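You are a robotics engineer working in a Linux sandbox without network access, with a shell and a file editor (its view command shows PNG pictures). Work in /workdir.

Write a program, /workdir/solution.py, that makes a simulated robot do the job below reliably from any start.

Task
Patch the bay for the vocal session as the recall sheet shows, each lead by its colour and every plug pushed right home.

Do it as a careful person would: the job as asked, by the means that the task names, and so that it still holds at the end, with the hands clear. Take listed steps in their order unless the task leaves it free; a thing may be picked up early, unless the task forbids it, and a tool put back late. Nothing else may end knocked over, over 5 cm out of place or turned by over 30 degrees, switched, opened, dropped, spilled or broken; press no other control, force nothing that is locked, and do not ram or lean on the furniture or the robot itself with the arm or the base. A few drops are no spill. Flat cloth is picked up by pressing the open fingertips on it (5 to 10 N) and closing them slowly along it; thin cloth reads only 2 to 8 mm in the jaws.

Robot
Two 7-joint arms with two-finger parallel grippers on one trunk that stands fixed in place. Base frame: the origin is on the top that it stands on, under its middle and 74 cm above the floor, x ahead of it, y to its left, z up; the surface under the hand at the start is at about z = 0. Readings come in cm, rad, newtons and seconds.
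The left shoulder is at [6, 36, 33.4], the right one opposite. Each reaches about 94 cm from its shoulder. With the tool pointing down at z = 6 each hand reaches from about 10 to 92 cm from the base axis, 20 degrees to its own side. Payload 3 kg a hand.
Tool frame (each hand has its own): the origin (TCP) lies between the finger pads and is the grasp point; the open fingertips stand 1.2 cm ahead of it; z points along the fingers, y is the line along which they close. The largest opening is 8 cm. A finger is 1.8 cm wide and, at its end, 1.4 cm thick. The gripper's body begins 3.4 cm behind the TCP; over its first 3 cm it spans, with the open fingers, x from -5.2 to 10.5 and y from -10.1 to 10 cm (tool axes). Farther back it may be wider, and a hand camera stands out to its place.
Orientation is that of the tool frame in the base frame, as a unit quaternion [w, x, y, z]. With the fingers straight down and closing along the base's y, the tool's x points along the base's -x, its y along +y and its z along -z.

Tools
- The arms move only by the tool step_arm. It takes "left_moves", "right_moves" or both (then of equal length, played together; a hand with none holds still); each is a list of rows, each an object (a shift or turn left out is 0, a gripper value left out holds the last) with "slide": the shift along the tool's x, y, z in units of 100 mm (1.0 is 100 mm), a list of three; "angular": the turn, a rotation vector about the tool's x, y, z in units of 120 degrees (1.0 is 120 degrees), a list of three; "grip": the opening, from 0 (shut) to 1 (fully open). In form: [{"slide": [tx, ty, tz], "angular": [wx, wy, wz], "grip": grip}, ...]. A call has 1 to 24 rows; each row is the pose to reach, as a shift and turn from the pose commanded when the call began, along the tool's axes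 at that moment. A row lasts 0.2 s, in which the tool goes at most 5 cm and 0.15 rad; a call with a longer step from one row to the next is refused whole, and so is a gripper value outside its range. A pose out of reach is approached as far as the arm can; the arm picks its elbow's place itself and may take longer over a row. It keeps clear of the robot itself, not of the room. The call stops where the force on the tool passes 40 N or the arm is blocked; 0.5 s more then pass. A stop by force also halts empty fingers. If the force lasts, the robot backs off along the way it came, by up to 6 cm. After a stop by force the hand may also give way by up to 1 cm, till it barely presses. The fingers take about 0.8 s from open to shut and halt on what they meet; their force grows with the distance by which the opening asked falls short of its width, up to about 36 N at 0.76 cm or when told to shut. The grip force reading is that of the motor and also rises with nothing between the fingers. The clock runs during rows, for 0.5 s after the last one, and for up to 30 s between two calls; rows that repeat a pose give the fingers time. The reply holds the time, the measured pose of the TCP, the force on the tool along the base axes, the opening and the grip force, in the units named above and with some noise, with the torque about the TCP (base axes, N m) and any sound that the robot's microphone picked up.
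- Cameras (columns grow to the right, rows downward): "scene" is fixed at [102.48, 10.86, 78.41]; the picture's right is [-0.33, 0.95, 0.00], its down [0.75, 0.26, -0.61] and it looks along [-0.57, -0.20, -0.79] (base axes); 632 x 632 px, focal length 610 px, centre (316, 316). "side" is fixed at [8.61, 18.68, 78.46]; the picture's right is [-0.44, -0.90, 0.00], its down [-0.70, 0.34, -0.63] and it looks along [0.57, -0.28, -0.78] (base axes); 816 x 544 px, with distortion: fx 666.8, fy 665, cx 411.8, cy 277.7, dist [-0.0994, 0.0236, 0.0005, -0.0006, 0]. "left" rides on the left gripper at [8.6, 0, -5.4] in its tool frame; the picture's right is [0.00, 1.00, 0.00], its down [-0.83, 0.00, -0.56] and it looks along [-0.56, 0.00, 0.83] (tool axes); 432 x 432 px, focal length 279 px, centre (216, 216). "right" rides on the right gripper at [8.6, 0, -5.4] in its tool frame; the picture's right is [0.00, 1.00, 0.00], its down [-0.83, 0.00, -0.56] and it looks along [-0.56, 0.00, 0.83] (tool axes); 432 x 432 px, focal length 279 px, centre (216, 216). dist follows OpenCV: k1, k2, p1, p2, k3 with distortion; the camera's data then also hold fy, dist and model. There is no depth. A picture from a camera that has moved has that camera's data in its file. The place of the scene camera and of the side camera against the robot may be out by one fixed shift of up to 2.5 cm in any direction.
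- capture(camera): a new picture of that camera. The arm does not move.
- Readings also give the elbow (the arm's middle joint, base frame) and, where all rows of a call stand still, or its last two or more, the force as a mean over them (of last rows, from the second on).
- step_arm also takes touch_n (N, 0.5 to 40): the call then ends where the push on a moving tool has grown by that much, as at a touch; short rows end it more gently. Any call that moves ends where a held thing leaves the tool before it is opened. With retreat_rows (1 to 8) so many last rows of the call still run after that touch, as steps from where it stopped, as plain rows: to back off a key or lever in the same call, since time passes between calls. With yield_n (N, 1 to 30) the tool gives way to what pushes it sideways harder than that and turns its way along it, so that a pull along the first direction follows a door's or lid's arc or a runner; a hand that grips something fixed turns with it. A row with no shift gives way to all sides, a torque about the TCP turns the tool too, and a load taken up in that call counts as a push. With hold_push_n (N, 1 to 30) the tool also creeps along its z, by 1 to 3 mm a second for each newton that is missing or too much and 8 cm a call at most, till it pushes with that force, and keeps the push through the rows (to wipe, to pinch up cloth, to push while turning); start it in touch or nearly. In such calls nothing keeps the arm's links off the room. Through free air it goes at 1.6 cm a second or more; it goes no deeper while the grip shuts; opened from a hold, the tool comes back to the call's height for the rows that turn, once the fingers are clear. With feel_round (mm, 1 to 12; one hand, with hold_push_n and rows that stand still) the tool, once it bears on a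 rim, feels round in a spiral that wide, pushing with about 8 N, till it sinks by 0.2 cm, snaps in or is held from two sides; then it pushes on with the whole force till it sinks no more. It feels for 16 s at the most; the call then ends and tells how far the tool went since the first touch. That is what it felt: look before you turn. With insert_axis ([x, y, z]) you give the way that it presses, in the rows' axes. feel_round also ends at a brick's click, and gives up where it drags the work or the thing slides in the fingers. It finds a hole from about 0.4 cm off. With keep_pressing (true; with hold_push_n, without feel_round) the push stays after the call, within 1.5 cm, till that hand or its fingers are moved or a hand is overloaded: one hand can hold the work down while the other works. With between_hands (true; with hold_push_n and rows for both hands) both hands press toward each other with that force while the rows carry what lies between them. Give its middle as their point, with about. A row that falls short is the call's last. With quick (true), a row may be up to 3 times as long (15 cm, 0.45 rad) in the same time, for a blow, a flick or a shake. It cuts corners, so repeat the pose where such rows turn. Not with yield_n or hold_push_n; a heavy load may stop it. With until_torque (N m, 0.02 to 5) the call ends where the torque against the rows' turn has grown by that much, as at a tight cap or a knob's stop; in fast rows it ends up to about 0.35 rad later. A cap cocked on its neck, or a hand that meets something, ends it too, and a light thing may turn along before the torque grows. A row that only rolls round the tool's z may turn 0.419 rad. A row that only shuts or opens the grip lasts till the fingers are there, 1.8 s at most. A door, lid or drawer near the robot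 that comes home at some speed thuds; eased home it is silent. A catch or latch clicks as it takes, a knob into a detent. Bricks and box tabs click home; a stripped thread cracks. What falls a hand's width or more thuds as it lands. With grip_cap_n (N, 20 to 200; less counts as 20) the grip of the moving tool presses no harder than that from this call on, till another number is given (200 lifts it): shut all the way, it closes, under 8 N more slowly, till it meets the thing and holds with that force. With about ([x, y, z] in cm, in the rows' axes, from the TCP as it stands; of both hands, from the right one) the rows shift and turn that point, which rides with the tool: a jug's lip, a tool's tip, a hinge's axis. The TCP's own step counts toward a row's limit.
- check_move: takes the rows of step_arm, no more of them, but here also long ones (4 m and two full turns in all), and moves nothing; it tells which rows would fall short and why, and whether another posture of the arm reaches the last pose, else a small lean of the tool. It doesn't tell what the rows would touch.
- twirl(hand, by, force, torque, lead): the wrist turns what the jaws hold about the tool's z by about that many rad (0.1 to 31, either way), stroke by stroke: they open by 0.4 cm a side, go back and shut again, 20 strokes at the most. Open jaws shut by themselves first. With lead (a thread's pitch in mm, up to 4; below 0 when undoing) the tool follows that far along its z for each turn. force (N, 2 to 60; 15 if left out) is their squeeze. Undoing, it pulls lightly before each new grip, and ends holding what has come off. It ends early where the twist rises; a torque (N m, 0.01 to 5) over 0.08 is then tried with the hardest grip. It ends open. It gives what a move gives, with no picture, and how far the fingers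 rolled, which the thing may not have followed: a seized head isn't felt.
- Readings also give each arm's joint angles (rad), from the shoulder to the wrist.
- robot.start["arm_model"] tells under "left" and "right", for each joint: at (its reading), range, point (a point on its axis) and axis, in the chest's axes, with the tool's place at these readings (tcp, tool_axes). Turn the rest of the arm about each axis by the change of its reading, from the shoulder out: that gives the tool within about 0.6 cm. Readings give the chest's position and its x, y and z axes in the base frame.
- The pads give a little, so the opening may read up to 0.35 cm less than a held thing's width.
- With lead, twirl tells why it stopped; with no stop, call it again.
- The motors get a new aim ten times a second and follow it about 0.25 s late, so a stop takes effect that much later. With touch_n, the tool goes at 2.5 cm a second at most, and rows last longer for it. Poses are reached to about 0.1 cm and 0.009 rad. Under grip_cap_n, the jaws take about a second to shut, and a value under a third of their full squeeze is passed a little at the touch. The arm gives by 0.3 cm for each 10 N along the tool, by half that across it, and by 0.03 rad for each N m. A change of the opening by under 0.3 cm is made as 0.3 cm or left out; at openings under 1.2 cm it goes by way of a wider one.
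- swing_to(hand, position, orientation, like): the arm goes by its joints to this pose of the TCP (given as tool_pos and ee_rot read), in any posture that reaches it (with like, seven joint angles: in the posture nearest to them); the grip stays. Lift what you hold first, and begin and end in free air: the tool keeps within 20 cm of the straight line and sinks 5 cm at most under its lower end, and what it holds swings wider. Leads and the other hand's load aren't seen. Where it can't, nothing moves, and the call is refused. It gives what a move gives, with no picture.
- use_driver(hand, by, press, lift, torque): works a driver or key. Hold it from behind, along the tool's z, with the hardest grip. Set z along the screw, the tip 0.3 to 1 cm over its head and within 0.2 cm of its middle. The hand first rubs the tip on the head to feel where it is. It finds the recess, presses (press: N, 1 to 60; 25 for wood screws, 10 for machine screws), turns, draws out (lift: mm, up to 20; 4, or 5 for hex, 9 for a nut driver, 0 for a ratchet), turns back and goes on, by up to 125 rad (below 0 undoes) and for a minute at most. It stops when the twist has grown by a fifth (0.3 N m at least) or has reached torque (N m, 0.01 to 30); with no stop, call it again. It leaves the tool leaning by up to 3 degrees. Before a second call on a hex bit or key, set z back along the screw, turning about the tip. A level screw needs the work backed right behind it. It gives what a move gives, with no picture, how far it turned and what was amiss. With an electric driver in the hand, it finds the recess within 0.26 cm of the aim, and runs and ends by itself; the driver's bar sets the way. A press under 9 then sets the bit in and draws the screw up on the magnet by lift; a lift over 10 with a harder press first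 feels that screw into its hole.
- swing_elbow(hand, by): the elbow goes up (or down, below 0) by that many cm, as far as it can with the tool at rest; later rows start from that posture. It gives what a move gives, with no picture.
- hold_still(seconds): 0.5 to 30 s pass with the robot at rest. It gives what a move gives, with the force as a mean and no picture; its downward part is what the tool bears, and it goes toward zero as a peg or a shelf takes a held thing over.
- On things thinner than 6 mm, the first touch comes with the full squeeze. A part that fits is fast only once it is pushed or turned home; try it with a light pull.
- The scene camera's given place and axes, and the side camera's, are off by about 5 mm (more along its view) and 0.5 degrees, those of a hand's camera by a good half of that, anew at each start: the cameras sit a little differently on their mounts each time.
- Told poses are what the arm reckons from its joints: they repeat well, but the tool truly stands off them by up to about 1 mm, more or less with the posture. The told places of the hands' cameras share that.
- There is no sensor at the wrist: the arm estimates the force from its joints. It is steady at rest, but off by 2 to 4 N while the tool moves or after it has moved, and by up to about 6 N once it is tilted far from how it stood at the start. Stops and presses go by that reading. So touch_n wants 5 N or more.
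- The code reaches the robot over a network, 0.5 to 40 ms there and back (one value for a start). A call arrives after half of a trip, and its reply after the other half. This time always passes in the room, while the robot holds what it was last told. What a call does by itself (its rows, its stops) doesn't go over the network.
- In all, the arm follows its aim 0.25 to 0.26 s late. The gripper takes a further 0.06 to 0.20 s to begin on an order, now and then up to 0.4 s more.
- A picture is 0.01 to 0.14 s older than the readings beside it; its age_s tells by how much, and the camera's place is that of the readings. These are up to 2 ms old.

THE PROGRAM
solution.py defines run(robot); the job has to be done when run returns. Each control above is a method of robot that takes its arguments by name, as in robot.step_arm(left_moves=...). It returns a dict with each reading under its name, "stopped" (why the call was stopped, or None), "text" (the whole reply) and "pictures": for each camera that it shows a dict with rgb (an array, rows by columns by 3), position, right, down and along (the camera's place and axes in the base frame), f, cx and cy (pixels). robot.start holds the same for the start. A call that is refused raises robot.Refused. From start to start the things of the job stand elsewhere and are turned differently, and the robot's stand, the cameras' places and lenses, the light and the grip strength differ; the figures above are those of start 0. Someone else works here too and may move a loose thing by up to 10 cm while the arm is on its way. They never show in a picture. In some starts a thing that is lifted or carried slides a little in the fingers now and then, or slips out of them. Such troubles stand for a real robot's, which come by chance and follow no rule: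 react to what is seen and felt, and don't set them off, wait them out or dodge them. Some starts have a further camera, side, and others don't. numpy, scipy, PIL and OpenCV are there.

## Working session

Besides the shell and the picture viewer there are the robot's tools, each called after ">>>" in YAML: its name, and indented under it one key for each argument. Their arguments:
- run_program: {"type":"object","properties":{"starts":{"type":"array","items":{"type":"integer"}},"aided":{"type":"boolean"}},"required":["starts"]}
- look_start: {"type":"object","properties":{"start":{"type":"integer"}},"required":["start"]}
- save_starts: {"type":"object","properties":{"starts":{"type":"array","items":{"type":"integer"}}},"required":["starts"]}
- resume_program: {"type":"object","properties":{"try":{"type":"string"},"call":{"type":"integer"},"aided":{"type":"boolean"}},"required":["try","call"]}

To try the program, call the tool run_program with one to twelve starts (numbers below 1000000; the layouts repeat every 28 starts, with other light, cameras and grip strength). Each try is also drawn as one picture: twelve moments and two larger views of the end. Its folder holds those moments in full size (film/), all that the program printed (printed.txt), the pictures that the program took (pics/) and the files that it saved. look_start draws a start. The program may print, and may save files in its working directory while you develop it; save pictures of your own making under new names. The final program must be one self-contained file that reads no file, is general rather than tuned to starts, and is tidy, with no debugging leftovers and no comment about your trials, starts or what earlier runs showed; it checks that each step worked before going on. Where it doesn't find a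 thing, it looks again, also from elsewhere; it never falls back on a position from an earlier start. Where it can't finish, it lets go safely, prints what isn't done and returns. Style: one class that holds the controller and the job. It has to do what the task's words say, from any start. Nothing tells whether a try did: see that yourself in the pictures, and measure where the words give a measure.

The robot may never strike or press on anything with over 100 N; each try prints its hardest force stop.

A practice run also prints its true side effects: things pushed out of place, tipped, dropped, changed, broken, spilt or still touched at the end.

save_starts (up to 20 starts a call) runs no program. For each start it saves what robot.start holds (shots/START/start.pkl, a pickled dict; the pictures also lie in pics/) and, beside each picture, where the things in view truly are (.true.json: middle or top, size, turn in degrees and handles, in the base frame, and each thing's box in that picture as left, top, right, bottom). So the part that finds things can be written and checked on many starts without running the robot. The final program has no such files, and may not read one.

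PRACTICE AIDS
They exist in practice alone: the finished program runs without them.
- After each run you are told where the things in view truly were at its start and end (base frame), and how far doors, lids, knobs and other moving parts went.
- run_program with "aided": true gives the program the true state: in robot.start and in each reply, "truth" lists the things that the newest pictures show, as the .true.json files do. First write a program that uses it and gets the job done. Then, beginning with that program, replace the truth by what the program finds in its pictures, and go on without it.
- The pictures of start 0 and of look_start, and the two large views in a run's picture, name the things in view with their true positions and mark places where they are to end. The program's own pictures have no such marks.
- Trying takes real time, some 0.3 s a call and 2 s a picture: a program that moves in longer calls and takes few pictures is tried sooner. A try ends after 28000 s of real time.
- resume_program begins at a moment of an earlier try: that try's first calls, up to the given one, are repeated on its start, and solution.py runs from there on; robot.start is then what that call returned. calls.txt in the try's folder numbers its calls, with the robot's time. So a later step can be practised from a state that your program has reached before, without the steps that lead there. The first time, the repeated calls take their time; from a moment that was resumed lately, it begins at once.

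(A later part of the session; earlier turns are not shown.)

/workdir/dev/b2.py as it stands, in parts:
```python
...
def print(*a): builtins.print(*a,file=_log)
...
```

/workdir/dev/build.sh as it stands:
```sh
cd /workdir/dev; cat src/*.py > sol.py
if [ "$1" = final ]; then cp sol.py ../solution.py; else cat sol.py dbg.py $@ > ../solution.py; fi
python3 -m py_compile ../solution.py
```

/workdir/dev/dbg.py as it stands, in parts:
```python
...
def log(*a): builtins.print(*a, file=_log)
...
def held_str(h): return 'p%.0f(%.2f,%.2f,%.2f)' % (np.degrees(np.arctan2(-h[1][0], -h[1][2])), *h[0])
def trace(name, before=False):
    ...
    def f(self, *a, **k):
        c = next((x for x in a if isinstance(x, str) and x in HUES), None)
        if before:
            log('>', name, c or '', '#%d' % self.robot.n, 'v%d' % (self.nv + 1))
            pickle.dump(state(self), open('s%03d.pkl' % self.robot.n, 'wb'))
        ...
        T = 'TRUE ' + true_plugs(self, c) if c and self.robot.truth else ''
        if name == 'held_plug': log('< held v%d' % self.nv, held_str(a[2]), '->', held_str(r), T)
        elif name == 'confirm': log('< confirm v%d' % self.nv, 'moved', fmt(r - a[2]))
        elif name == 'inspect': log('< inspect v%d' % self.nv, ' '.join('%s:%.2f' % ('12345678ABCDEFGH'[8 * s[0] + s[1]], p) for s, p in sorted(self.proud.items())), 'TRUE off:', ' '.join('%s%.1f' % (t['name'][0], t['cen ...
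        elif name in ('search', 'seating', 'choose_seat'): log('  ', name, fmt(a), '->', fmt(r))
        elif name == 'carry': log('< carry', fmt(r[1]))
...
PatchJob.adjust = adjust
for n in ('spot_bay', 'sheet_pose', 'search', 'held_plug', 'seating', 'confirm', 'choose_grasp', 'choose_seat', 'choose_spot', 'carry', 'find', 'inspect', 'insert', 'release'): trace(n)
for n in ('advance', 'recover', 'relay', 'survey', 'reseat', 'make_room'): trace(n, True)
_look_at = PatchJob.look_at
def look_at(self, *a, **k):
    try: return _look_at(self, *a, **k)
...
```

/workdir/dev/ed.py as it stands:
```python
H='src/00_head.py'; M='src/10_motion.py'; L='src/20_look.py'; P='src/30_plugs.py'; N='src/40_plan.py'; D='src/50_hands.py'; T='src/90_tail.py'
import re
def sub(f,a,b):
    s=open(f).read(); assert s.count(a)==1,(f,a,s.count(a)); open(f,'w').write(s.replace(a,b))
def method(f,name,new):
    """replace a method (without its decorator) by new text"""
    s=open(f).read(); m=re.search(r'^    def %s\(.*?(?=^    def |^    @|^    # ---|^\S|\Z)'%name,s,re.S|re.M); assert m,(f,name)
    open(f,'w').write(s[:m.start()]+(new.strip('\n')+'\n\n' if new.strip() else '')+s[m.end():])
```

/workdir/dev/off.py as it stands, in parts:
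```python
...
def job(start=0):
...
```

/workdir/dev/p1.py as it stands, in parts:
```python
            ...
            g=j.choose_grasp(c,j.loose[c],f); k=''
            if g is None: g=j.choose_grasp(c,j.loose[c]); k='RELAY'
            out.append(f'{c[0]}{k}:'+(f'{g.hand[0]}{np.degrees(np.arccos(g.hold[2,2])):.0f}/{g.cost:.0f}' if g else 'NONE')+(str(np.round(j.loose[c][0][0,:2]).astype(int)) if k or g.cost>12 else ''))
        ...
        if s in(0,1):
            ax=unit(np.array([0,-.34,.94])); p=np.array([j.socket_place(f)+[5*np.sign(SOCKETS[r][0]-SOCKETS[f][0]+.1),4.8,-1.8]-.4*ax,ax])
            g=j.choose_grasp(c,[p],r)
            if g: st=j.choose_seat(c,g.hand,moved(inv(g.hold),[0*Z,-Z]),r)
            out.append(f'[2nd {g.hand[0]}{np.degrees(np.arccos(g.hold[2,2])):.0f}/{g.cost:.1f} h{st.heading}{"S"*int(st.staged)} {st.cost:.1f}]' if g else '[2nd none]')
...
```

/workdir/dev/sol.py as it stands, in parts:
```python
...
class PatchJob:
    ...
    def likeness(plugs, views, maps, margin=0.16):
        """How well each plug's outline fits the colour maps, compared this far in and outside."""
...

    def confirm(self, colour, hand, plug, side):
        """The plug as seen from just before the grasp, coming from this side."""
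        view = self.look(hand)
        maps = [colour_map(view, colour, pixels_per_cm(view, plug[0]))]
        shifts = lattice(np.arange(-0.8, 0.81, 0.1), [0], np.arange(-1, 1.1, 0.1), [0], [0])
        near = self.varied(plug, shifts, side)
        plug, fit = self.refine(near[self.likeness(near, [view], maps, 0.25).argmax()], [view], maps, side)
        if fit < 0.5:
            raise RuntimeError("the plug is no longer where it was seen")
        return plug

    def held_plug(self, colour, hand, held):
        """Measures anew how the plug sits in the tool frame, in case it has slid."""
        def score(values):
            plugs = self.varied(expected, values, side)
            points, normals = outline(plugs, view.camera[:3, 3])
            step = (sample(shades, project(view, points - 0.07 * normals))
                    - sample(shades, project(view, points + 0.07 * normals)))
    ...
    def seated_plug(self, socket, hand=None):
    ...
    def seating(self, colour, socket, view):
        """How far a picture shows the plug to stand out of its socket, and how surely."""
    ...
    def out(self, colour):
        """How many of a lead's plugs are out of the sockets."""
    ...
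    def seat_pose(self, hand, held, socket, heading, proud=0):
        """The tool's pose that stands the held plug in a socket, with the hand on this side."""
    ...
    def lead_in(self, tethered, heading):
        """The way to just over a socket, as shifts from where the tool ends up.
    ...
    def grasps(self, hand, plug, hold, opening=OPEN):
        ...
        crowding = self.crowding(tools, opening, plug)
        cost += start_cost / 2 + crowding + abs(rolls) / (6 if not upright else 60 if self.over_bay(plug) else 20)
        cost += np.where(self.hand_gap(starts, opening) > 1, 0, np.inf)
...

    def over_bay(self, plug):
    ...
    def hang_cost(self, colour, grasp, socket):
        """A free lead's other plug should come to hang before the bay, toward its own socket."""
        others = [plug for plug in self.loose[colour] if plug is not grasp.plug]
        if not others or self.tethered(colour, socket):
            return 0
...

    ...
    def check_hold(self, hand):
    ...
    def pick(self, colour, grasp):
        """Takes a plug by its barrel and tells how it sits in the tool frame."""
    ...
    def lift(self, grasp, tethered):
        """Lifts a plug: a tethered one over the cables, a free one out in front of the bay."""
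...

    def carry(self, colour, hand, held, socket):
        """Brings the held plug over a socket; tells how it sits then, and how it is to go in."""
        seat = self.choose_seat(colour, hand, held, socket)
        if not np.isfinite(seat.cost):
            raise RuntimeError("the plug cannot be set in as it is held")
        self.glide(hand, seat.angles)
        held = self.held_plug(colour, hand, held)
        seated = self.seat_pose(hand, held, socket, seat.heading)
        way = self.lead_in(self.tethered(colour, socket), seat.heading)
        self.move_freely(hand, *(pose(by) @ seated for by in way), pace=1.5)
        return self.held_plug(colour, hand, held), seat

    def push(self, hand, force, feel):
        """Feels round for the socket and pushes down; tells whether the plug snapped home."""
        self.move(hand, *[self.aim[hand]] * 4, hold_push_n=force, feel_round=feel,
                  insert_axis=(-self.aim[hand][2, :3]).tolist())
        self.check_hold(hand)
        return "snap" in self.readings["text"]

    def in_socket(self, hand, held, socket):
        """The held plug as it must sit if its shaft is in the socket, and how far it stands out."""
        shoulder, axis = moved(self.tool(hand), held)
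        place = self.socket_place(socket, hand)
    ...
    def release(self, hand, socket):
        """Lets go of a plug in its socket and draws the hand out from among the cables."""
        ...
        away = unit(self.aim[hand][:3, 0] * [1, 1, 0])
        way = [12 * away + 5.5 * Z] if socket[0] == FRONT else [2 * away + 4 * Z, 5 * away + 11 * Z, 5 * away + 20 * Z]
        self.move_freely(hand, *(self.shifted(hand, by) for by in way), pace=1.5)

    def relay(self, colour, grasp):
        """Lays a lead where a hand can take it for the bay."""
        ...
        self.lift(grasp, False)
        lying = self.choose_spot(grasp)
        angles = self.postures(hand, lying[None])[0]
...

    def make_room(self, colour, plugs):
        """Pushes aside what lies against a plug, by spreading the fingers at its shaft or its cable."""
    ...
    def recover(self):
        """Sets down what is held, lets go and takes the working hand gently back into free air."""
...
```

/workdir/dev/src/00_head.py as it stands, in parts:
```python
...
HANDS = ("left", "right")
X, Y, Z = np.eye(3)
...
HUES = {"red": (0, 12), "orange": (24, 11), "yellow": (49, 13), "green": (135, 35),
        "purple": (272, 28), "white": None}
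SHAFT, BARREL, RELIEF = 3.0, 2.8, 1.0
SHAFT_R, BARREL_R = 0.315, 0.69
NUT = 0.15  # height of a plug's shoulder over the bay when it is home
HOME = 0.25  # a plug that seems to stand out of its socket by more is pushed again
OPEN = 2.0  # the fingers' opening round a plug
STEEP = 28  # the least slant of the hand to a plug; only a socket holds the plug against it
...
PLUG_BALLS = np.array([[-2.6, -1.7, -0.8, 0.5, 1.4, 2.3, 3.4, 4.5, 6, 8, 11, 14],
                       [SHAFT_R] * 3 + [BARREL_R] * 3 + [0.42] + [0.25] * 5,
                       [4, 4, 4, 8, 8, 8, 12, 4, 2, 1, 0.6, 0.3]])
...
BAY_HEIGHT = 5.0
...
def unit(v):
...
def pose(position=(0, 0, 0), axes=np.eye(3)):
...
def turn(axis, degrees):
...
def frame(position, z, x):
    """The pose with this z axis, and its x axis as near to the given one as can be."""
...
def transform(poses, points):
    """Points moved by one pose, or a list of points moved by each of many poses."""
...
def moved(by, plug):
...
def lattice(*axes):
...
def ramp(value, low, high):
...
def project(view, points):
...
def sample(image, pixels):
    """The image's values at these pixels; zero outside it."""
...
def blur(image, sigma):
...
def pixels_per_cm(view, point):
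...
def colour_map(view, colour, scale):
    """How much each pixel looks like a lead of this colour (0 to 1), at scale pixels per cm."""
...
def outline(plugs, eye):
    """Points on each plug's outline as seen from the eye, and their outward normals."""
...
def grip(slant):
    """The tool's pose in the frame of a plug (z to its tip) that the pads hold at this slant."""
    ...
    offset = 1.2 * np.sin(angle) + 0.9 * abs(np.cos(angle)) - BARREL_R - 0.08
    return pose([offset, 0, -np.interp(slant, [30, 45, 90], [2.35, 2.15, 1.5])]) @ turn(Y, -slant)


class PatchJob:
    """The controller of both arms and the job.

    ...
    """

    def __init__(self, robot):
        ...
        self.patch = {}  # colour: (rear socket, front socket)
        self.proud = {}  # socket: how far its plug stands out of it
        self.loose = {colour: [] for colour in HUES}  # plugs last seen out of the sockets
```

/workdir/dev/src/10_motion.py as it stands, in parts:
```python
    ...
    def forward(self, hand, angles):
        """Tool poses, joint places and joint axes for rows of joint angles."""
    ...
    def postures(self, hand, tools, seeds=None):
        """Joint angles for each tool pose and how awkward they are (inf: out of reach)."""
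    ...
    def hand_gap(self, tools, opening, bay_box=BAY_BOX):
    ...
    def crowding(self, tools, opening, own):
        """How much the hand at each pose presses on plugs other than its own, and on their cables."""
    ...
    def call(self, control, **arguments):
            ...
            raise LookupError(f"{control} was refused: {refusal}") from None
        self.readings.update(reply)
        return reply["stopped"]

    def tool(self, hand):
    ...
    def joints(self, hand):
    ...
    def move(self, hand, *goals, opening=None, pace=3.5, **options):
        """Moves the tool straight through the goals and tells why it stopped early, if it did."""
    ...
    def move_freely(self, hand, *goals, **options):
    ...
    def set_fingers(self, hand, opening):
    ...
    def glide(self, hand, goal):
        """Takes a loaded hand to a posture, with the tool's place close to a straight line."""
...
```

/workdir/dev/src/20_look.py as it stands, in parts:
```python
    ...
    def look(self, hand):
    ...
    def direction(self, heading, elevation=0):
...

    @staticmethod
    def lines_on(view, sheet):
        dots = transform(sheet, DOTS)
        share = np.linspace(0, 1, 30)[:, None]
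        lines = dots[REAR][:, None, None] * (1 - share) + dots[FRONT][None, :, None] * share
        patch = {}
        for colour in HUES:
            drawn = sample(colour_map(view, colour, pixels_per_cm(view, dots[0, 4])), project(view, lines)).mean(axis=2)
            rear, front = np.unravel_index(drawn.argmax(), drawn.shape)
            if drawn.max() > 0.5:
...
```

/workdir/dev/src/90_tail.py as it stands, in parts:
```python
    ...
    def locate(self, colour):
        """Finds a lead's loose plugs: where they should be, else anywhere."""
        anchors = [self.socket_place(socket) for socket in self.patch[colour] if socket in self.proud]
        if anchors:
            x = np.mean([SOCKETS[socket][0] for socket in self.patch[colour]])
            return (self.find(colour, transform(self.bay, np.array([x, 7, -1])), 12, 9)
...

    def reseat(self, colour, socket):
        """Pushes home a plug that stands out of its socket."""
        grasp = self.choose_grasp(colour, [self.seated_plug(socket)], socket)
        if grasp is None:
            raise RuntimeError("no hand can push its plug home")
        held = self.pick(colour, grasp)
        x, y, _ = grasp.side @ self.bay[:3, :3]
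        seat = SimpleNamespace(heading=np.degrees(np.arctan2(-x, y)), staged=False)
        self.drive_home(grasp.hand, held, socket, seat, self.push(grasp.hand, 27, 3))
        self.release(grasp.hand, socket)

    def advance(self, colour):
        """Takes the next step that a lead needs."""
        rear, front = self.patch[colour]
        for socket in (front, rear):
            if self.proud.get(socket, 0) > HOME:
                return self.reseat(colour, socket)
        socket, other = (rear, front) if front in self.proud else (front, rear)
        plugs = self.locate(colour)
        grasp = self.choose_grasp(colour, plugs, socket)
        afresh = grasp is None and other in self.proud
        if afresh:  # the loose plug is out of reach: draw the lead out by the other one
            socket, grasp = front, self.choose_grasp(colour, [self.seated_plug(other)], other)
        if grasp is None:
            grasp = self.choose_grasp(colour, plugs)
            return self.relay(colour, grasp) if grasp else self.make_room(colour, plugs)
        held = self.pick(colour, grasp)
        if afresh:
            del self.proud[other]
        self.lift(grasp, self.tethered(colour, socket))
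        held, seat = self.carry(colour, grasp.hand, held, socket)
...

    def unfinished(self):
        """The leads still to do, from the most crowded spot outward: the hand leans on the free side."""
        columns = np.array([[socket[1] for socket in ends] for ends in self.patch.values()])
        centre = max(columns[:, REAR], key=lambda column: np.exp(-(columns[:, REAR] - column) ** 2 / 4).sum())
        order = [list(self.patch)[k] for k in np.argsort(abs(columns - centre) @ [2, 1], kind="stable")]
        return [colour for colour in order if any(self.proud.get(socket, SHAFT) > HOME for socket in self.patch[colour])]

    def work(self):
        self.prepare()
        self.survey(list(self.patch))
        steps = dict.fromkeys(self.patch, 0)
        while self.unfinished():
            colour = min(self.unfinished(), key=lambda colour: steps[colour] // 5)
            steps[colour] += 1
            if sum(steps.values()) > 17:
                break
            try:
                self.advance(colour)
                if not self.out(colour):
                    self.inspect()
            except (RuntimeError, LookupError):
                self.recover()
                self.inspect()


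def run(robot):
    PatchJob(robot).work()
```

```bash
cd /workdir/dev; cat > e1.py <<'E'
from ed import *
sub(H,"[2.35, 2.15, 1.5]","[2.35, 2.28, 1.5]")
sub(H,"""        self.proud = {}  # socket: how far its plug stands out of it
""","""        self.proud = {}  # socket: how far its plug stands out of it; 0 once it has snapped home
        self.jammed = set()  # sockets whose plug has to come out again
        self.sounds = ""  # what has been heard in this step
        self.setbacks = dict.fromkeys(HUES, 0)  # steps in a row that went wrong
""")
sub(M,"""        self.readings.update(reply)
""","""        self.readings.update(reply)
        self.sounds += str(reply.get("heard") or "")
""")
sub(L,"""    def look_at(""","""    def heading(self, direction):
        x, y, _ = direction @ self.bay[:3, :3]
        return np.degrees(np.arctan2(-x, y))

    def look_at(""")
sub(P,"""    @staticmethod
    def varied(""",'''    @staticmethod
    def edginess(plugs, view, shades):
        """How much of each plug's outline lies on edges of any colour."""
        points, normals = outline(plugs, view.camera[:3, 3])
        inner, outer = (sample(shades, project(view, points + way * normals)) for way in (-0.07, 0.07))
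        return np.tanh(norm(inner - outer, axis=2) / 0.6).mean(axis=1)

    @staticmethod
    def varied(''')
method(P,'confirm','''
    def confirm(self, colour, hand, plug, side):
        """The plug as seen from just before the grasp, coming from this side."""
        def score(values):
            plugs = self.varied(plug, values, side)
            edges = self.edginess(plugs, view, shades)
            return (edges + self.likeness(plugs, [view], maps)) / 2 if HUES[colour] else edges

        view = self.look(hand)
        maps = [colour_map(view, colour, pixels_per_cm(view, plug[0]))]
        shades = np.log(blur(view.raw, 0.8) + 10)
        grid = lattice(np.arange(-0.8, 0.81, 0.08), [0], np.arange(-1, 1.1, 0.1), [-0.1, 0, 0.1], [0])
        values, fit = self.climb(score, grid[score(grid).argmax()], [0.06, 0, 0.1, 0.05, 0])
        if fit < 0.45:
            raise RuntimeError("the plug is no longer where it was seen")
        return self.varied(plug, values[None], side)[0]
''')
method(P,'held_plug','''
    def held_plug(self, hand, held):
        """Measures anew how the plug sits in the tool frame, in case it has slid."""
        def score(values):
            doubt = np.log1p((values / [0.08, 0.1, 0.3, 0.02, 0.06]) ** 2) @ [0.02, 0.04, 0.03, 0.03, 0.05]
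            return self.edginess(self.varied(expected, values, side), view, shades) - doubt

        view = self.look(hand)
        self.check_hold(hand)
        expected, side = moved(view.tool, held), view.tool[:3, :3] @ (X - Z)
        shades = np.log(blur(view.raw, 0.8) + 10)
        grid = lattice([0], np.arange(-0.4, 0.41, 0.2), np.arange(-1.5, 1.5, 0.08), [0], np.arange(-0.5, 0.51, 0.1))
        values, _ = self.climb(score, grid[score(grid).argmax()], [0.05, 0.15, 0.08, 0.015, 0.1])
        return moved(inv(view.tool), self.varied(expected, values[None], side)[0])
''')
method(P,'inspect','''
    def seen_empty(self, socket, view):
        """Whether a picture shows the socket's dark hole amid its bright nut."""
        ring = np.array([self.direction(heading) for heading in range(0, 360, 30)])
        mouth = self.socket_place(socket, view.name) - NUT * Z
        value = blur(view.raw.min(axis=2), 0.6) * view.clear + 10
        hole, nut = (sample(value, project(view, mouth + radius * ring)) for radius in (0.1, 0.5))
        return nut.min() > 1.8 * hole.mean()

    def inspect(self):
        """Checks the plugs from several sides; one that snapped home is so unless it is seen not to be."""
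        colours = {socket: colour for colour in self.patch for socket in self.patch[colour]}
        heights, empty = {socket: [] for socket in colours}, set()
        for side in ((20, 30, 24), (-20, 35, 24), (60, 35, 27), (0, 55, 25), (-100, 50, 27), (180, 70, 28),
                     (120, 45, 29)):
            unsure = [self.socket_place(socket) for socket in set(self.proud) - empty
                      if len(heights[socket]) < 2 or np.median(heights[socket]) > HOME]
            if unsure:
                for view in self.views_of(np.mean(unsure, axis=0) + Z, [side], 1):
                    for socket, colour in colours.items():
                        height, fit = self.seating(colour, socket, view)
                        if self.seen_empty(socket, view):
                            empty.add(socket)
                        elif fit > 0.5:
                            heights[socket].append(height)
        for socket, seen in heights.items():
            home = self.proud.get(socket) == 0
            if len(seen) >= 2 + (socket in empty):
                if not home or min(seen) > HOME:
                    self.proud[socket] = max(np.median(seen), HOME)
            elif socket in empty or not (home or seen):
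                self.proud.pop(socket, None)
        self.jammed &= set(self.proud)
''')
sub(H,"HOME = 0.25  # a plug that seems to stand out of its socket by more is pushed again","HOME = 0.3  # a plug that is seen to stand out of its socket by more is not home")
method(N,'choose_seat','''
    def choose_seat(self, colour, hand, held, socket, posture):
        """The best side for the hand at a socket, and the posture from which to come in.

        Where the hand cannot go all the way down as it holds the plug, the seat is staged:
        the plug goes in half way and is then taken more steeply.
        """
        def in_the_way(tools):
            return (self.crowding(tools, 1.6, self.seated_plug(socket))
                    + np.where(self.hand_gap(tools, OPEN) > 0.3, 0, np.inf))

        anchor = self.anchor(colour, socket)
        tethered = anchor is not None
        headings = np.arange(-150, 151, 5) if tethered else np.arange(-40, 41, 5)
        tools = np.array([self.seat_pose(hand, held, socket, heading) for heading in headings])
        steep = tools @ frame(held[0], -held[1], X - Z) @ grip(STEEP)
        starts = np.array([pose(self.lead_in(tethered, heading)[0]) for heading in headings]) @ tools
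        angles, cost = self.postures(hand, tools, posture if tethered else None)
        angles, start_cost = self.postures(hand, starts, angles)
        direct, staged = in_the_way(tools), 2 + np.maximum(in_the_way(pose(1.1 * Z) @ tools), in_the_way(steep))
        cost += start_cost / 2 + np.minimum(direct, staged) + abs(headings) / (80 if tethered else 12)
        if tethered:
            twist = self.twist(self.forward(hand, posture[None])[0][0], anchor, socket, headings)
            cost += 15 * ramp(abs(twist), 200, 300) + 10 * ramp(abs(angles - posture).max(axis=1), 2.3, 3)
        best = cost.argmin()
        return SimpleNamespace(cost=cost[best], heading=headings[best], staged=staged[best] < direct[best],
                               angles=angles[best])

    def twist(self, tool, anchor, socket, headings):
        """How far the cable is twisted on the way from here to a socket; much twist throws a loop."""
        swept = self.heading(self.socket_place(socket) - anchor) - self.heading(tool[:3, 3] - anchor)
        return headings - self.heading(-tool[:3, 2]) - 2 * ((swept + 180) % 360 - 180)
''')
method(N,'tethered','''
    def anchor(self, colour, socket=None):
        """Where a lead is tethered by a plug in another socket than this one, if it is."""
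        ends = [end for end in self.patch[colour] if end in self.proud and end != socket]
        return self.socket_place(ends[0]) if ends else None
''')
sub(N,"if not others or self.tethered(colour, socket):","if not others or self.out(colour) < 2:")
sub(N,"60 if self.over_bay(plug) else 20)","60 if self.over_bay(plug) else 10)")
method(N,'choose_grasp','''
    def choose_grasp(self, colour, plugs, socket=None, slants=(44, 51)):
        """The best way to take one of these plugs: for a socket, or just to lay it elsewhere."""
        options = []
        for hand, (rank, slant) in itertools.product(self.bay_for, enumerate(slants)):
            grasps = [grasp for plug in plugs for grasp in self.grasps(hand, plug, grip(slant))
                      if grasp.crowding < (25 if self.over_bay(plug) else 8)]
            for grasp in grasps:
                grasp.cost += 2 * rank + (hand in self.parked) + self.random.uniform(0, 2 * self.setbacks[colour])
                grasp.cost += self.hang_cost(colour, grasp, socket) if socket else 0
            if grasps:
                grasp = min(grasps, key=lambda grasp: grasp.cost)
                if socket:
                    grasp.cost += self.choose_seat(colour, hand, held_at(slant), socket, grasp.angles).cost
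                options += [grasp] if grasp.cost < 60 else []
        return min(options, key=lambda grasp: grasp.cost, default=None)
''')
sub(H,'''class PatchJob:''','''def held_at(slant):
    """A plug in the tool frame, as the pads hold it at this slant."""
    return moved(inv(grip(slant)), [0 * Z, -Z])


class PatchJob:''')
method(N,'choose_spot','''
    def choose_spot(self, colour, grasp):
        """The tool pose that lays a plug where there is room and a hand can take it for the bay."""
        anchor = self.anchor(colour)
        places = lattice(np.arange(-24, 25, 2), [10, 13, 17], [-20, 0, 20] if anchor is None else [-95, -70, 70, 95])
        spots = np.array([frame(transform(self.bay, np.array([x, y, BARREL_R - BAY_HEIGHT])), -self.direction(yaw), Z)
                          for x, y, yaw in places])
        spots = spots[np.minimum(self.hand_gap(spots @ grip(44), 3), self.hand_gap(spots @ grasp.hold, 3)) > -0.3]
        cost = np.min([self.postures(hand, spots @ grip(44))[1] for hand in self.bay_for], axis=0)
        cost += 2 * self.crowding(spots @ grip(44), 3.5, grasp.plug) + self.postures(grasp.hand, spots @ grasp.hold)[1]
        cost += norm(spots[:, :3, 3] - grasp.plug[0], axis=1) / 6 + norm(spots[:, :3, 2] + grasp.plug[1], axis=1)
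        if anchor is not None:
            cost += 20 * ramp(norm(transform(spots, -8 * Z[None])[:, 0] - anchor, axis=1), 13, 20)
        for plug in sum(self.loose.values(), []):
            for along in PLUG_BALLS[0]:
                cost += 3 * ramp(norm(spots[:, :3, 3] - plug[0] - along * plug[1], axis=1), 4, 1)
        return spots[cost.argmin()] @ grasp.hold
''')
method(D,'carry','''
    def carry(self, colour, hand, held, socket):
        """Brings the held plug over a socket; tells how it sits then, and how it is to go in."""
        seat = self.choose_seat(colour, hand, held, socket, self.joints(hand))
        if not np.isfinite(seat.cost):
            raise RuntimeError("the plug cannot be set in as it is held")
        self.glide(hand, seat.angles)
        held = self.held_plug(hand, held)
        seated = self.seat_pose(hand, held, socket, seat.heading)
        self.move_freely(hand, *(pose(by) @ seated for by in self.lead_in(self.out(colour) < 2, seat.heading)), pace=1.5)
        return self.held_plug(hand, held), seat
''')
method(D,'push','''
    def push(self, hand, force, feel):
        """Feels round for the socket and pushes down."""
        self.move(hand, *[self.aim[hand]] * 4, hold_push_n=force, feel_round=feel,
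                  insert_axis=(-self.aim[hand][2, :3]).tolist())
        self.check_hold(hand)

    def snapped(self):
        return self.sounds.rfind("snap") > self.sounds.rfind("pop")
''')
method(D,'insert','''
    def insert(self, hand, held, socket, seat):
        """Feels the plug into the socket and pushes it home."""
        for feel in (7, 10, 12):
            self.move(hand, *(self.seat_pose(hand, held, socket, seat.heading, SHAFT + gap) for gap in (0.8, 0.15)),
                      pace=0.5, touch_n=15)
            self.push(hand, 11 if seat.staged else 27, feel)
            if self.in_socket(hand, held, socket)[1] < SHAFT - 0.6:
                return self.drive_home(hand, held, socket, seat)
            self.move_freely(hand, self.seat_pose(hand, held, socket, seat.heading, SHAFT + 1.5), pace=0.5)
            held = self.held_plug(hand, held)
        raise RuntimeError("the plug did not find its socket")
''')
method(D,'drive_home','''
    def drive_home(self, hand, held, socket, seat):
        """Straightens a plug that has entered its socket, or takes it anew, and pushes till it snaps."""
        staged = seat.staged
        for attempt in itertools.count():
            held, proud = self.in_socket(hand, held, socket)
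            self.proud[socket] = 0 if self.snapped() else max(proud, HOME)
            if self.snapped():
                return
            if attempt == 5:
                raise RuntimeError("the plug would not go home")
            if proud < 1.7 or attempt == 2:
                staged, proud = False, self.proud[socket]
                self.set_fingers(hand, OPEN)
                self.move(hand, self.seat_pose(hand, held_at(STEEP), socket, seat.heading, proud), pace=0.5, touch_n=20)
                self.set_fingers(hand, 0)
                self.check_hold(hand)
                held = moved(inv(self.tool(hand)), self.seated_plug(socket, hand))
            else:
                self.move(hand, self.seat_pose(hand, held, socket, seat.heading, proud), pace=0.3, touch_n=15)
            self.push(hand, 12 if staged else 30, 3)
''')
sub(D,"[12 * away + 5.5 * Z]","[9 * away + 4.5 * Z]")
sub(D,"self.choose_spot(grasp)","self.choose_spot(colour, grasp)")
sub(T,"""        anchors = [self.socket_place(socket) for socket in self.patch[colour] if socket in self.proud]
        if anchors:
""","""        if self.out(colour) < 2:
""")
method(T,'reseat','''
    def reseat(self, colour, socket):
        """Pushes home a plug that stands out of its socket; failing that, it counts as jammed."""
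        self.jammed.add(socket)
        grasp = self.choose_grasp(colour, [self.seated_plug(socket)], slants=(STEEP, 42))
        if grasp is None:
            raise RuntimeError("no hand can push its plug home")
        held = self.pick(colour, grasp)
        self.push(grasp.hand, 30, 3)
        self.drive_home(grasp.hand, held, socket, SimpleNamespace(heading=self.heading(grasp.side), staged=False))
        self.jammed.remove(socket)
        self.release(grasp.hand, socket)

    def plug_in(self, colour, grasp, socket, source=None):
        """Takes a loose plug, or the one in the source socket, and puts it into its socket."""
        held = self.pick(colour, grasp)
        self.proud.pop(source, None)
        self.jammed.discard(source)
        self.lift(grasp, self.out(colour) < 2)
        held, seat = self.carry(colour, grasp.hand, held, socket)
        self.insert(grasp.hand, held, socket, seat)
        self.release(grasp.hand, socket)

    def replug(self, colour, source, socket):
        grasp = self.choose_grasp(colour, [self.seated_plug(source)], source)
        if grasp is None:
            self.jammed.discard(source)
            raise RuntimeError("no hand can draw its plug out")
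        self.plug_in(colour, grasp, socket, source)
''')
method(T,'advance','''
    def advance(self, colour):
        """Takes the next step that a lead needs; after setbacks it tries the other ways in turn."""
        rear, front = self.patch[colour]
        socket, other = (rear, front) if self.proud.get(front) == 0 else (front, rear)
        if socket in self.jammed:
            return self.replug(colour, socket, socket)
        if socket in self.proud:
            return self.reseat(colour, socket)
        plugs, setbacks = self.locate(colour), self.setbacks[colour] % 4
        grasp = setbacks < 2 and self.choose_grasp(colour, plugs, socket)
        if grasp:
            return self.plug_in(colour, grasp, socket)
        grasp = setbacks < 3 and self.choose_grasp(colour, plugs, slants=(90, 70, 110, 45))
        if grasp:
            return self.relay(colour, grasp)
        return self.replug(colour, other, front) if other in self.proud else self.make_room(colour, plugs)
''')
method(T,'unfinished','''
    def unfinished(self):
        """The leads still to do, from one end of the bay to the other, so that the hand has a free side."""
        def place(colour):
            (_, rear), (_, front) = self.patch[colour]
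            return max(rear, front), front

        return [colour for colour in sorted(self.patch, key=place)
                if any(self.proud.get(socket) != 0 for socket in self.patch[colour])]

    def attempt(self, step, *arguments):
        """Takes a step and tells whether it worked; if not, it lets go and backs off."""
        try:
            step(*arguments)
            return True
        except (RuntimeError, LookupError) as trouble:
            print(f"Setback: {trouble}")
            self.recover()
            return False

    def patch_leads(self):
        """Works on each lead until it is home; one that gives trouble waits till the others are done."""
        steps = dict.fromkeys(self.patch, 0)
        while self.unfinished():
            colour = min(self.unfinished(), key=lambda colour: steps[colour] // 6)
            if steps[colour] == STEPS:
                return
            steps[colour] += 1
            self.sounds = ""
            worked = self.attempt(self.advance, colour)
            self.setbacks[colour] = 0 if worked else self.setbacks[colour] + 1
            if not worked or "pop" in self.sounds or not self.unfinished():
                self.attempt(self.inspect)
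''')
method(T,'work','''
    def work(self):
        if any(self.attempt(self.prepare) for _ in range(3)):
            self.attempt(self.survey, list(self.patch))
            self.patch_leads()
        for hand in HANDS:
            self.attempt(self.park, hand)
        if not self.patch:
            print("Not done: the bay or its recall sheet could not be made out.")
        elif self.unfinished():
            print("Not done: these leads are not home:", ", ".join(self.unfinished()))
        else:
            print("Done: the bay is patched as the recall sheet shows.")

''')
sub(H,"OPEN = 2.0 ","STEPS = 6  # the most steps spent on one lead\nOPEN = 2.0 ")
s=open('dbg.py').read()
s=s.replace("held_str(a[2]), '->'","held_str(a[1]), '->'").replace("c = next((x for x in a if isinstance(x, str) and x in HUES), None)","c = next((x for x in a if isinstance(x, str) and x in HUES), None)\n        if name == 'advance': self.colour = c\n        if name == 'held_plug': c = self.colour").replace("'reseat', 'make_room')","'reseat', 'replug', 'make_room')")
s=s.replace("elif name == 'confirm': log('< confirm","elif name == 'confirm': log(('< ' if abs(r - a[2]).max() > 0.25 else '   ') + 'confirm")
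open('dbg.py','w').write(s)
E
python3 e1.py; tail -8 src/90_tail.py; sh build.sh
sed -i 's/g=j.choose_grasp(c,j.loose\[c\]); k/g=j.choose_grasp(c,j.loose[c],slants=(90,70,110,45)); k/; s/\[0\*Z,-Z\]),r)/[0*Z,-Z]),r,g.angles)/; s/SOCKETS\[f\]\[0\]+.1/SOCKETS[f][0]-.1/' p1.py; python3 p1.py
cat > q1.py <<'E'
from off import *
j=job(0); j.bay=pose([52,-21,5]); p=np.array([[50,0,.69],Y])
for sl in (44,70,90):
  o=[]
  for d in (1.4,2,2.3,2.6,2.8,3,3.2,3.5):
    j.loose['red']=[p+[d*X,0*X]]; o.append('%.1f:%.1f'%(d,j.crowding((frame(p[0],-Y,Z)@grip(sl))[None],OPEN,p)[0]))
  print(sl,*o)
E
python3 q1.py
```

```text
            print("Not done: the bay or its recall sheet could not be made out.")
        elif self.unfinished():
            print("Not done: these leads are not home:", ", ".join(self.unfinished()))
        else:
            print("Done: the bay is patched as the recall sheet shows.")

def run(robot):
    PatchJob(robot).work()
0 -21 r:l44/3 [2nd l44/5.7 h30 5.5] y:l44/4 [2nd l44/21.9 h35S 21.7] p:l44/7 [2nd l44/4.8 h30 4.6] g:l44/4 [2nd r44/4.9 h-125 2.0] o:l44/3 [2nd l44/13.9 h30 13.8] [2nd r44/4.2 h90 3.4] 9s
1 -21 rRELAY:NONE[ 34 -19] [2nd l44/5.7 h30 5.5] y:r44/6 [2nd l44/21.9 h35S 21.7] p:l44/8 [2nd l44/4.8 h30 4.6] g:l44/4 [2nd r44/7.3 h-110S 4.3] o:l44/3 [2nd l44/13.9 h30 13.8] [2nd r44/4.2 h90 3.4] 8s
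3 -26 rRELAY:l110/6[ 33 -26] yRELAY:r90/0[ 76 -18] p:l44/7 g:l44/4 o:l44/2 3s
13 -21 r:l44/9 yRELAY:r90/2[79 -8] p:l44/7 gRELAY:NONE[59 -7] o:l44/3 4s
20 -21 r:l44/2 y:l44/3 p:r44/10 g:l44/4 oRELAY:NONE[47 -5] 3s
44 1.4:22.4 2.0:22.4 2.3:22.4 2.6:21.2 2.8:13.5 3.0:8.1 3.2:4.0 3.5:0.4
70 1.4:24.2 2.0:24.2 2.3:24.2 2.6:23.0 2.8:14.7 3.0:8.2 3.2:3.6 3.5:0.2
90 1.4:24.0 2.0:24.0 2.3:24.0 2.6:23.2 2.8:14.8 3.0:8.3 3.2:3.6 3.5:0.2
```

```bash
cd /workdir/dev; cat > q1.py <<'E'
from off import *
j=job(0)
for y,back in ((-21,-14),(-21,-9.5),(-26,-9.5)):
  j.bay=pose([52,y,5]); j.bay_for={h:j.bay for h in HANDS}; j.sheet=j.bay@pose([0,back,-5])@turn(Z,180)@turn(X,60)
  j.patch=dict(red=((0,1),(1,0)),orange=((0,4),(1,6)),yellow=((0,2),(1,2)),green=((0,0),(1,3)),purple=((0,3),(1,1)),white=((0,7),(1,5)))
  j.proud={(0,1):0,(1,0):0,(1,2):0}; r,f=j.patch['yellow']
  ax=unit(np.array([-.1,-.3,.94])); p=np.array([j.socket_place(f)+[-4.8,4.8,-1.8]-.4*ax,ax])
  hs=np.arange(30,141,10); held=held_at(44)
  tools=np.array([j.seat_pose('left',held,r,h) for h in hs]); steep = tools @ frame(held[0], -held[1], X - Z) @ grip(STEEP)
  print(y,back,hs)
  if back==-14:
    for n,t in (('direct',tools),('half',pose(1.1*Z)@tools),('steep',steep)): print(n,j.crowding(t,1.6,j.seated_plug(r)).round(1),j.hand_gap(t,2).round(1))
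  else: print('gap',j.hand_gap(steep,2).round(1))
  for hand in HANDS:
    g=min(j.grasps(hand,p,grip(44)),key=lambda g:g.cost); print(hand,g.cost.round(1),g.angles.round(1))
    for d in (0,1):
      for w in (0,-1.5):
        a,c=j.postures(hand,tools,g.angles+[d,0,-d,0,w,0,-w]); a2,c2=j.postures(hand,np.array([pose(j.lead_in(1,h)[0]) for h in hs])@tools,a); print(' ',d,w,(c+c2/2).round(1),a[4].round(1))
E
python3 q1.py;  grep -h '#1[56][0-9] .. l' ../runs/016_start15/log.txt | cut -c1-150
```

```text
-21 -14 [ 30  40  50  60  70  80  90 100 110 120 130 140]
direct [11.7 16.1 21.3 10.1  1.4  0.   0.   0.   0.   0.   0.   0. ] [ 0.6 -0.2 -1.1 -1.1 -1.1 -1.1 -1.1 -1.1 -1.   0.4  0.9  0.9]
half [3.9 5.2 8.  2.4 0.1 0.  0.  0.  0.  0.  0.  0. ] [ 1.1  0.1 -0.  -0.  -0.  -0.  -0.  -0.  -0.   0.9  2.   2. ]
steep [ 6.9  4.9 11.1 10.9  4.   1.   0.2  0.   0.   0.   0.   0. ] [1. 1. 1. 1. 1. 1. 1. 1. 1. 1. 1. 1.]
left 0.1 [ 0.1  0.6  0.6  2.2 -0.   0.1 -1. ]
  0 0 [1.5 1.7 1.8 inf inf inf inf inf inf inf inf inf] [ 1.5  1.2 -0.7  1.6  0.6  0.   0.4]
  0 -1.5 [0.9 0.8 0.8 1.3 2.  2.5 inf inf inf inf inf inf] [ 0.5  1.   0.4  1.5 -1.7  0.6  1.8]
  1 0 [1.5 1.7 1.8 inf inf inf inf inf inf inf inf inf] [ 1.5  1.1 -0.7  1.6  0.6  0.   0.4]
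  1 -1.5 [1.5 1.7 1.6 inf inf inf inf inf inf inf inf inf] [ 1.5  1.1 -0.7  1.6  0.3 -0.   0.7]
right 1.2 [-0.2  0.8  1.   2.  -1.1  1.3 -3.3]
  0 0 [inf inf inf inf 2.5 inf 3.4 inf inf inf inf inf] [ 1.2  0.7 -0.9  2.2 -2.3  0.1 -3.1]
  0 -1.5 [inf inf inf inf 2.5 inf 3.4 inf inf inf inf inf] [ 1.2  0.7 -0.9  2.2 -2.3  0.1 -3.1]
  1 0 [inf inf inf inf 2.5 inf 3.4 inf inf inf inf inf] [ 1.3  0.7 -0.9  2.2 -2.3  0.1 -3.1]
  1 -1.5 [inf inf inf inf 2.5 inf 3.5 inf inf inf inf inf] [ 1.3  0.7 -0.9  2.2 -2.3  0.1 -3.1]
-21 -9.5 [ 30  40  50  60  70  80  90 100 110 120 130 140]
gap [ 1.   1.   1.   1.   1.   1.   1.   1.   0.9  1.   0.9 -0.4]
left 0.1 [ 0.1  0.6  0.6  2.2 -0.   0.1 -1. ]
  0 0 [1.5 1.7 1.8 inf inf inf inf inf inf inf inf inf] [ 1.5  1.2 -0.7  1.6  0.6  0.   0.4]
  0 -1.5 [0.9 0.8 0.8 1.3 2.  2.5 inf inf inf inf inf inf] [ 0.5  1.   0.4  1.5 -1.7  0.6  1.8]
  1 0 [1.5 1.7 1.8 inf inf inf inf inf inf inf inf inf] [ 1.5  1.1 -0.7  1.6  0.6  0.   0.4]
  1 -1.5 [1.5 1.7 1.6 inf inf inf inf inf inf inf inf inf] [ 1.5  1.1 -0.7  1.6  0.3 -0.   0.7]
right 1.2 [-0.2  0.8  1.   2.  -1.1  1.3 -3.3]
  0 0 [inf inf inf inf 2.5 inf 3.4 inf inf inf inf inf] [ 1.2  0.7 -0.9  2.2 -2.3  0.1 -3.1]
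  0 -1.5 [inf inf inf inf 2.5 inf 3.4 inf inf inf inf inf] [ 1.2  0.7 -0.9  2.2 -2.3  0.1 -3.1]
  1 0 [inf inf inf inf 2.5 inf 3.4 inf inf inf inf inf] [ 1.3  0.7 -0.9  2.2 -2.3  0.1 -3.1]
  1 -1.5 [inf inf inf inf 2.5 inf 3.5 inf inf inf inf inf] [ 1.3  0.7 -0.9  2.2 -2.3  0.1 -3.1]
-26 -9.5 [ 30  40  50  60  70  80  90 100 110 120 130 140]
gap [ 1.   1.   1.   1.   1.   1.   1.   1.   0.9  1.   0.9 -0.4]
left 0.1 [ 0.3  0.7  0.5  2.1 -0.   0.1 -0.9]
  0 0 [1.1 1.2 3.8 inf inf inf inf inf inf inf inf inf] [ 1.5  1.2 -0.7  1.4  0.3  0.1  0.7]
  0 -1.5 [1.1 1.  0.7 1.1 inf inf inf inf inf inf inf inf] [ 1.1  1.  -0.3  1.4 -0.9  0.2  1.5]
  1 0 [1.1 1.2 3.9 inf inf inf inf inf inf inf inf inf] [ 1.5  1.2 -0.7  1.4  0.3  0.1  0.7]
  1 -1.5 [1.1 1.2 1.9 inf inf inf inf inf inf inf inf inf] [ 1.5  1.2 -0.7  1.4  0.1  0.1  0.9]
right 1.4 [-0.4  0.7  1.   2.1 -1.2  1.3 -3.3]
  0 0 [inf inf inf inf 1.6 2.7 inf inf inf inf inf inf] [ 1.   0.5 -0.8  2.3 -2.4  0.2 -3.1]
  0 -1.5 [inf inf inf inf 1.6 2.7 inf inf inf inf inf inf] [ 1.   0.6 -0.8  2.3 -2.4  0.2 -3.1]
  1 0 [inf inf inf inf 1.6 2.7 inf inf inf inf inf inf] [ 1.   0.6 -0.8  2.3 -2.4  0.2 -3.1]
  1 -1.5 [inf inf inf inf 1.6 2.7 inf inf inf inf inf inf] [ 1.   0.6 -0.8  2.3 -2.4  0.2 -3.1]
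   #152 st l (55.38,-11.16,5.75) F2 w2.05   | t247 [-0.1, 1.0, 0.8, 2.0, -0.3, -0.1, -1.0]
   #153 st l (55.50,-13.98,5.18) F3 w2.02   | t249 [0.0, 1.1, 0.8, 1.9, -0.3, -0.0, -1.0]
   #154 st l (55.43,-13.99,5.17) F3 w1.28   | t250 [0.0, 1.1, 0.8, 1.9, -0.3, -0.0, -1.0]
   #155 st l (55.51,-14.03,23.53) F5 w1.28   | t252 [-0.2, 0.7, 1.0, 2.0, -0.2, 0.2, -0.9]
   #156 sw l (53.09,-16.03,23.43) F3 w1.28   | t254 [0.1, 0.5, 0.7, 2.0, 0.2, 0.1, -0.8]
   #157 sw l (50.62,-17.98,23.36) F3 w1.28   | t255 [0.5, 0.5, 0.4, 2.1, 0.3, -0.1, -0.5]
   #160 st l (53.14,-22.34,11.58) F3 w1.28   | t259 [0.6, 0.8, 0.4, 1.8, 0.2, -0.2, -0.5]
   #163 st l (53.11,-22.30,10.45) F2 w1.28   | t261 [0.6, 0.9, 0.4, 1.8, 0.2, -0.3, -0.5]
 * #164 st l (53.12,-22.37,7.13) F2 w1.28 sank (0.05,-0.07,-1.90) heard=snap | t266 [0.6, 1.0, 0.4, 1.8, 0.2, -0.4, -0.5]
   #165 st l (53.12,-22.36,7.12) F3 w1.98   | t267 [0.6, 1.0, 0.4, 1.8, 0.2, -0.4, -0.5]
   #166 st l (50.62,-18.05,27.11) F2 w1.98   | t270 [0.4, 0.4, 0.5, 2.1, 0.2, -0.1, -0.4]
   #167 sw l (54.37,-0.10,29.74) F1 w1.98   | t273 [0.2, 0.1, 0.4, 2.2, 0.7, 0.7, -0.4]
   #168 sw l (55.33,-6.72,11.72) F6 w1.98   | t275 [0.0, 0.8, 0.5, 1.9, 1.5, 1.0, -0.4]
   #169 st l (55.30,-6.78,11.70) F6 w7.97   | t276 [0.0, 0.8, 0.5, 1.9, 1.5, 1.0, -0.4]
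```

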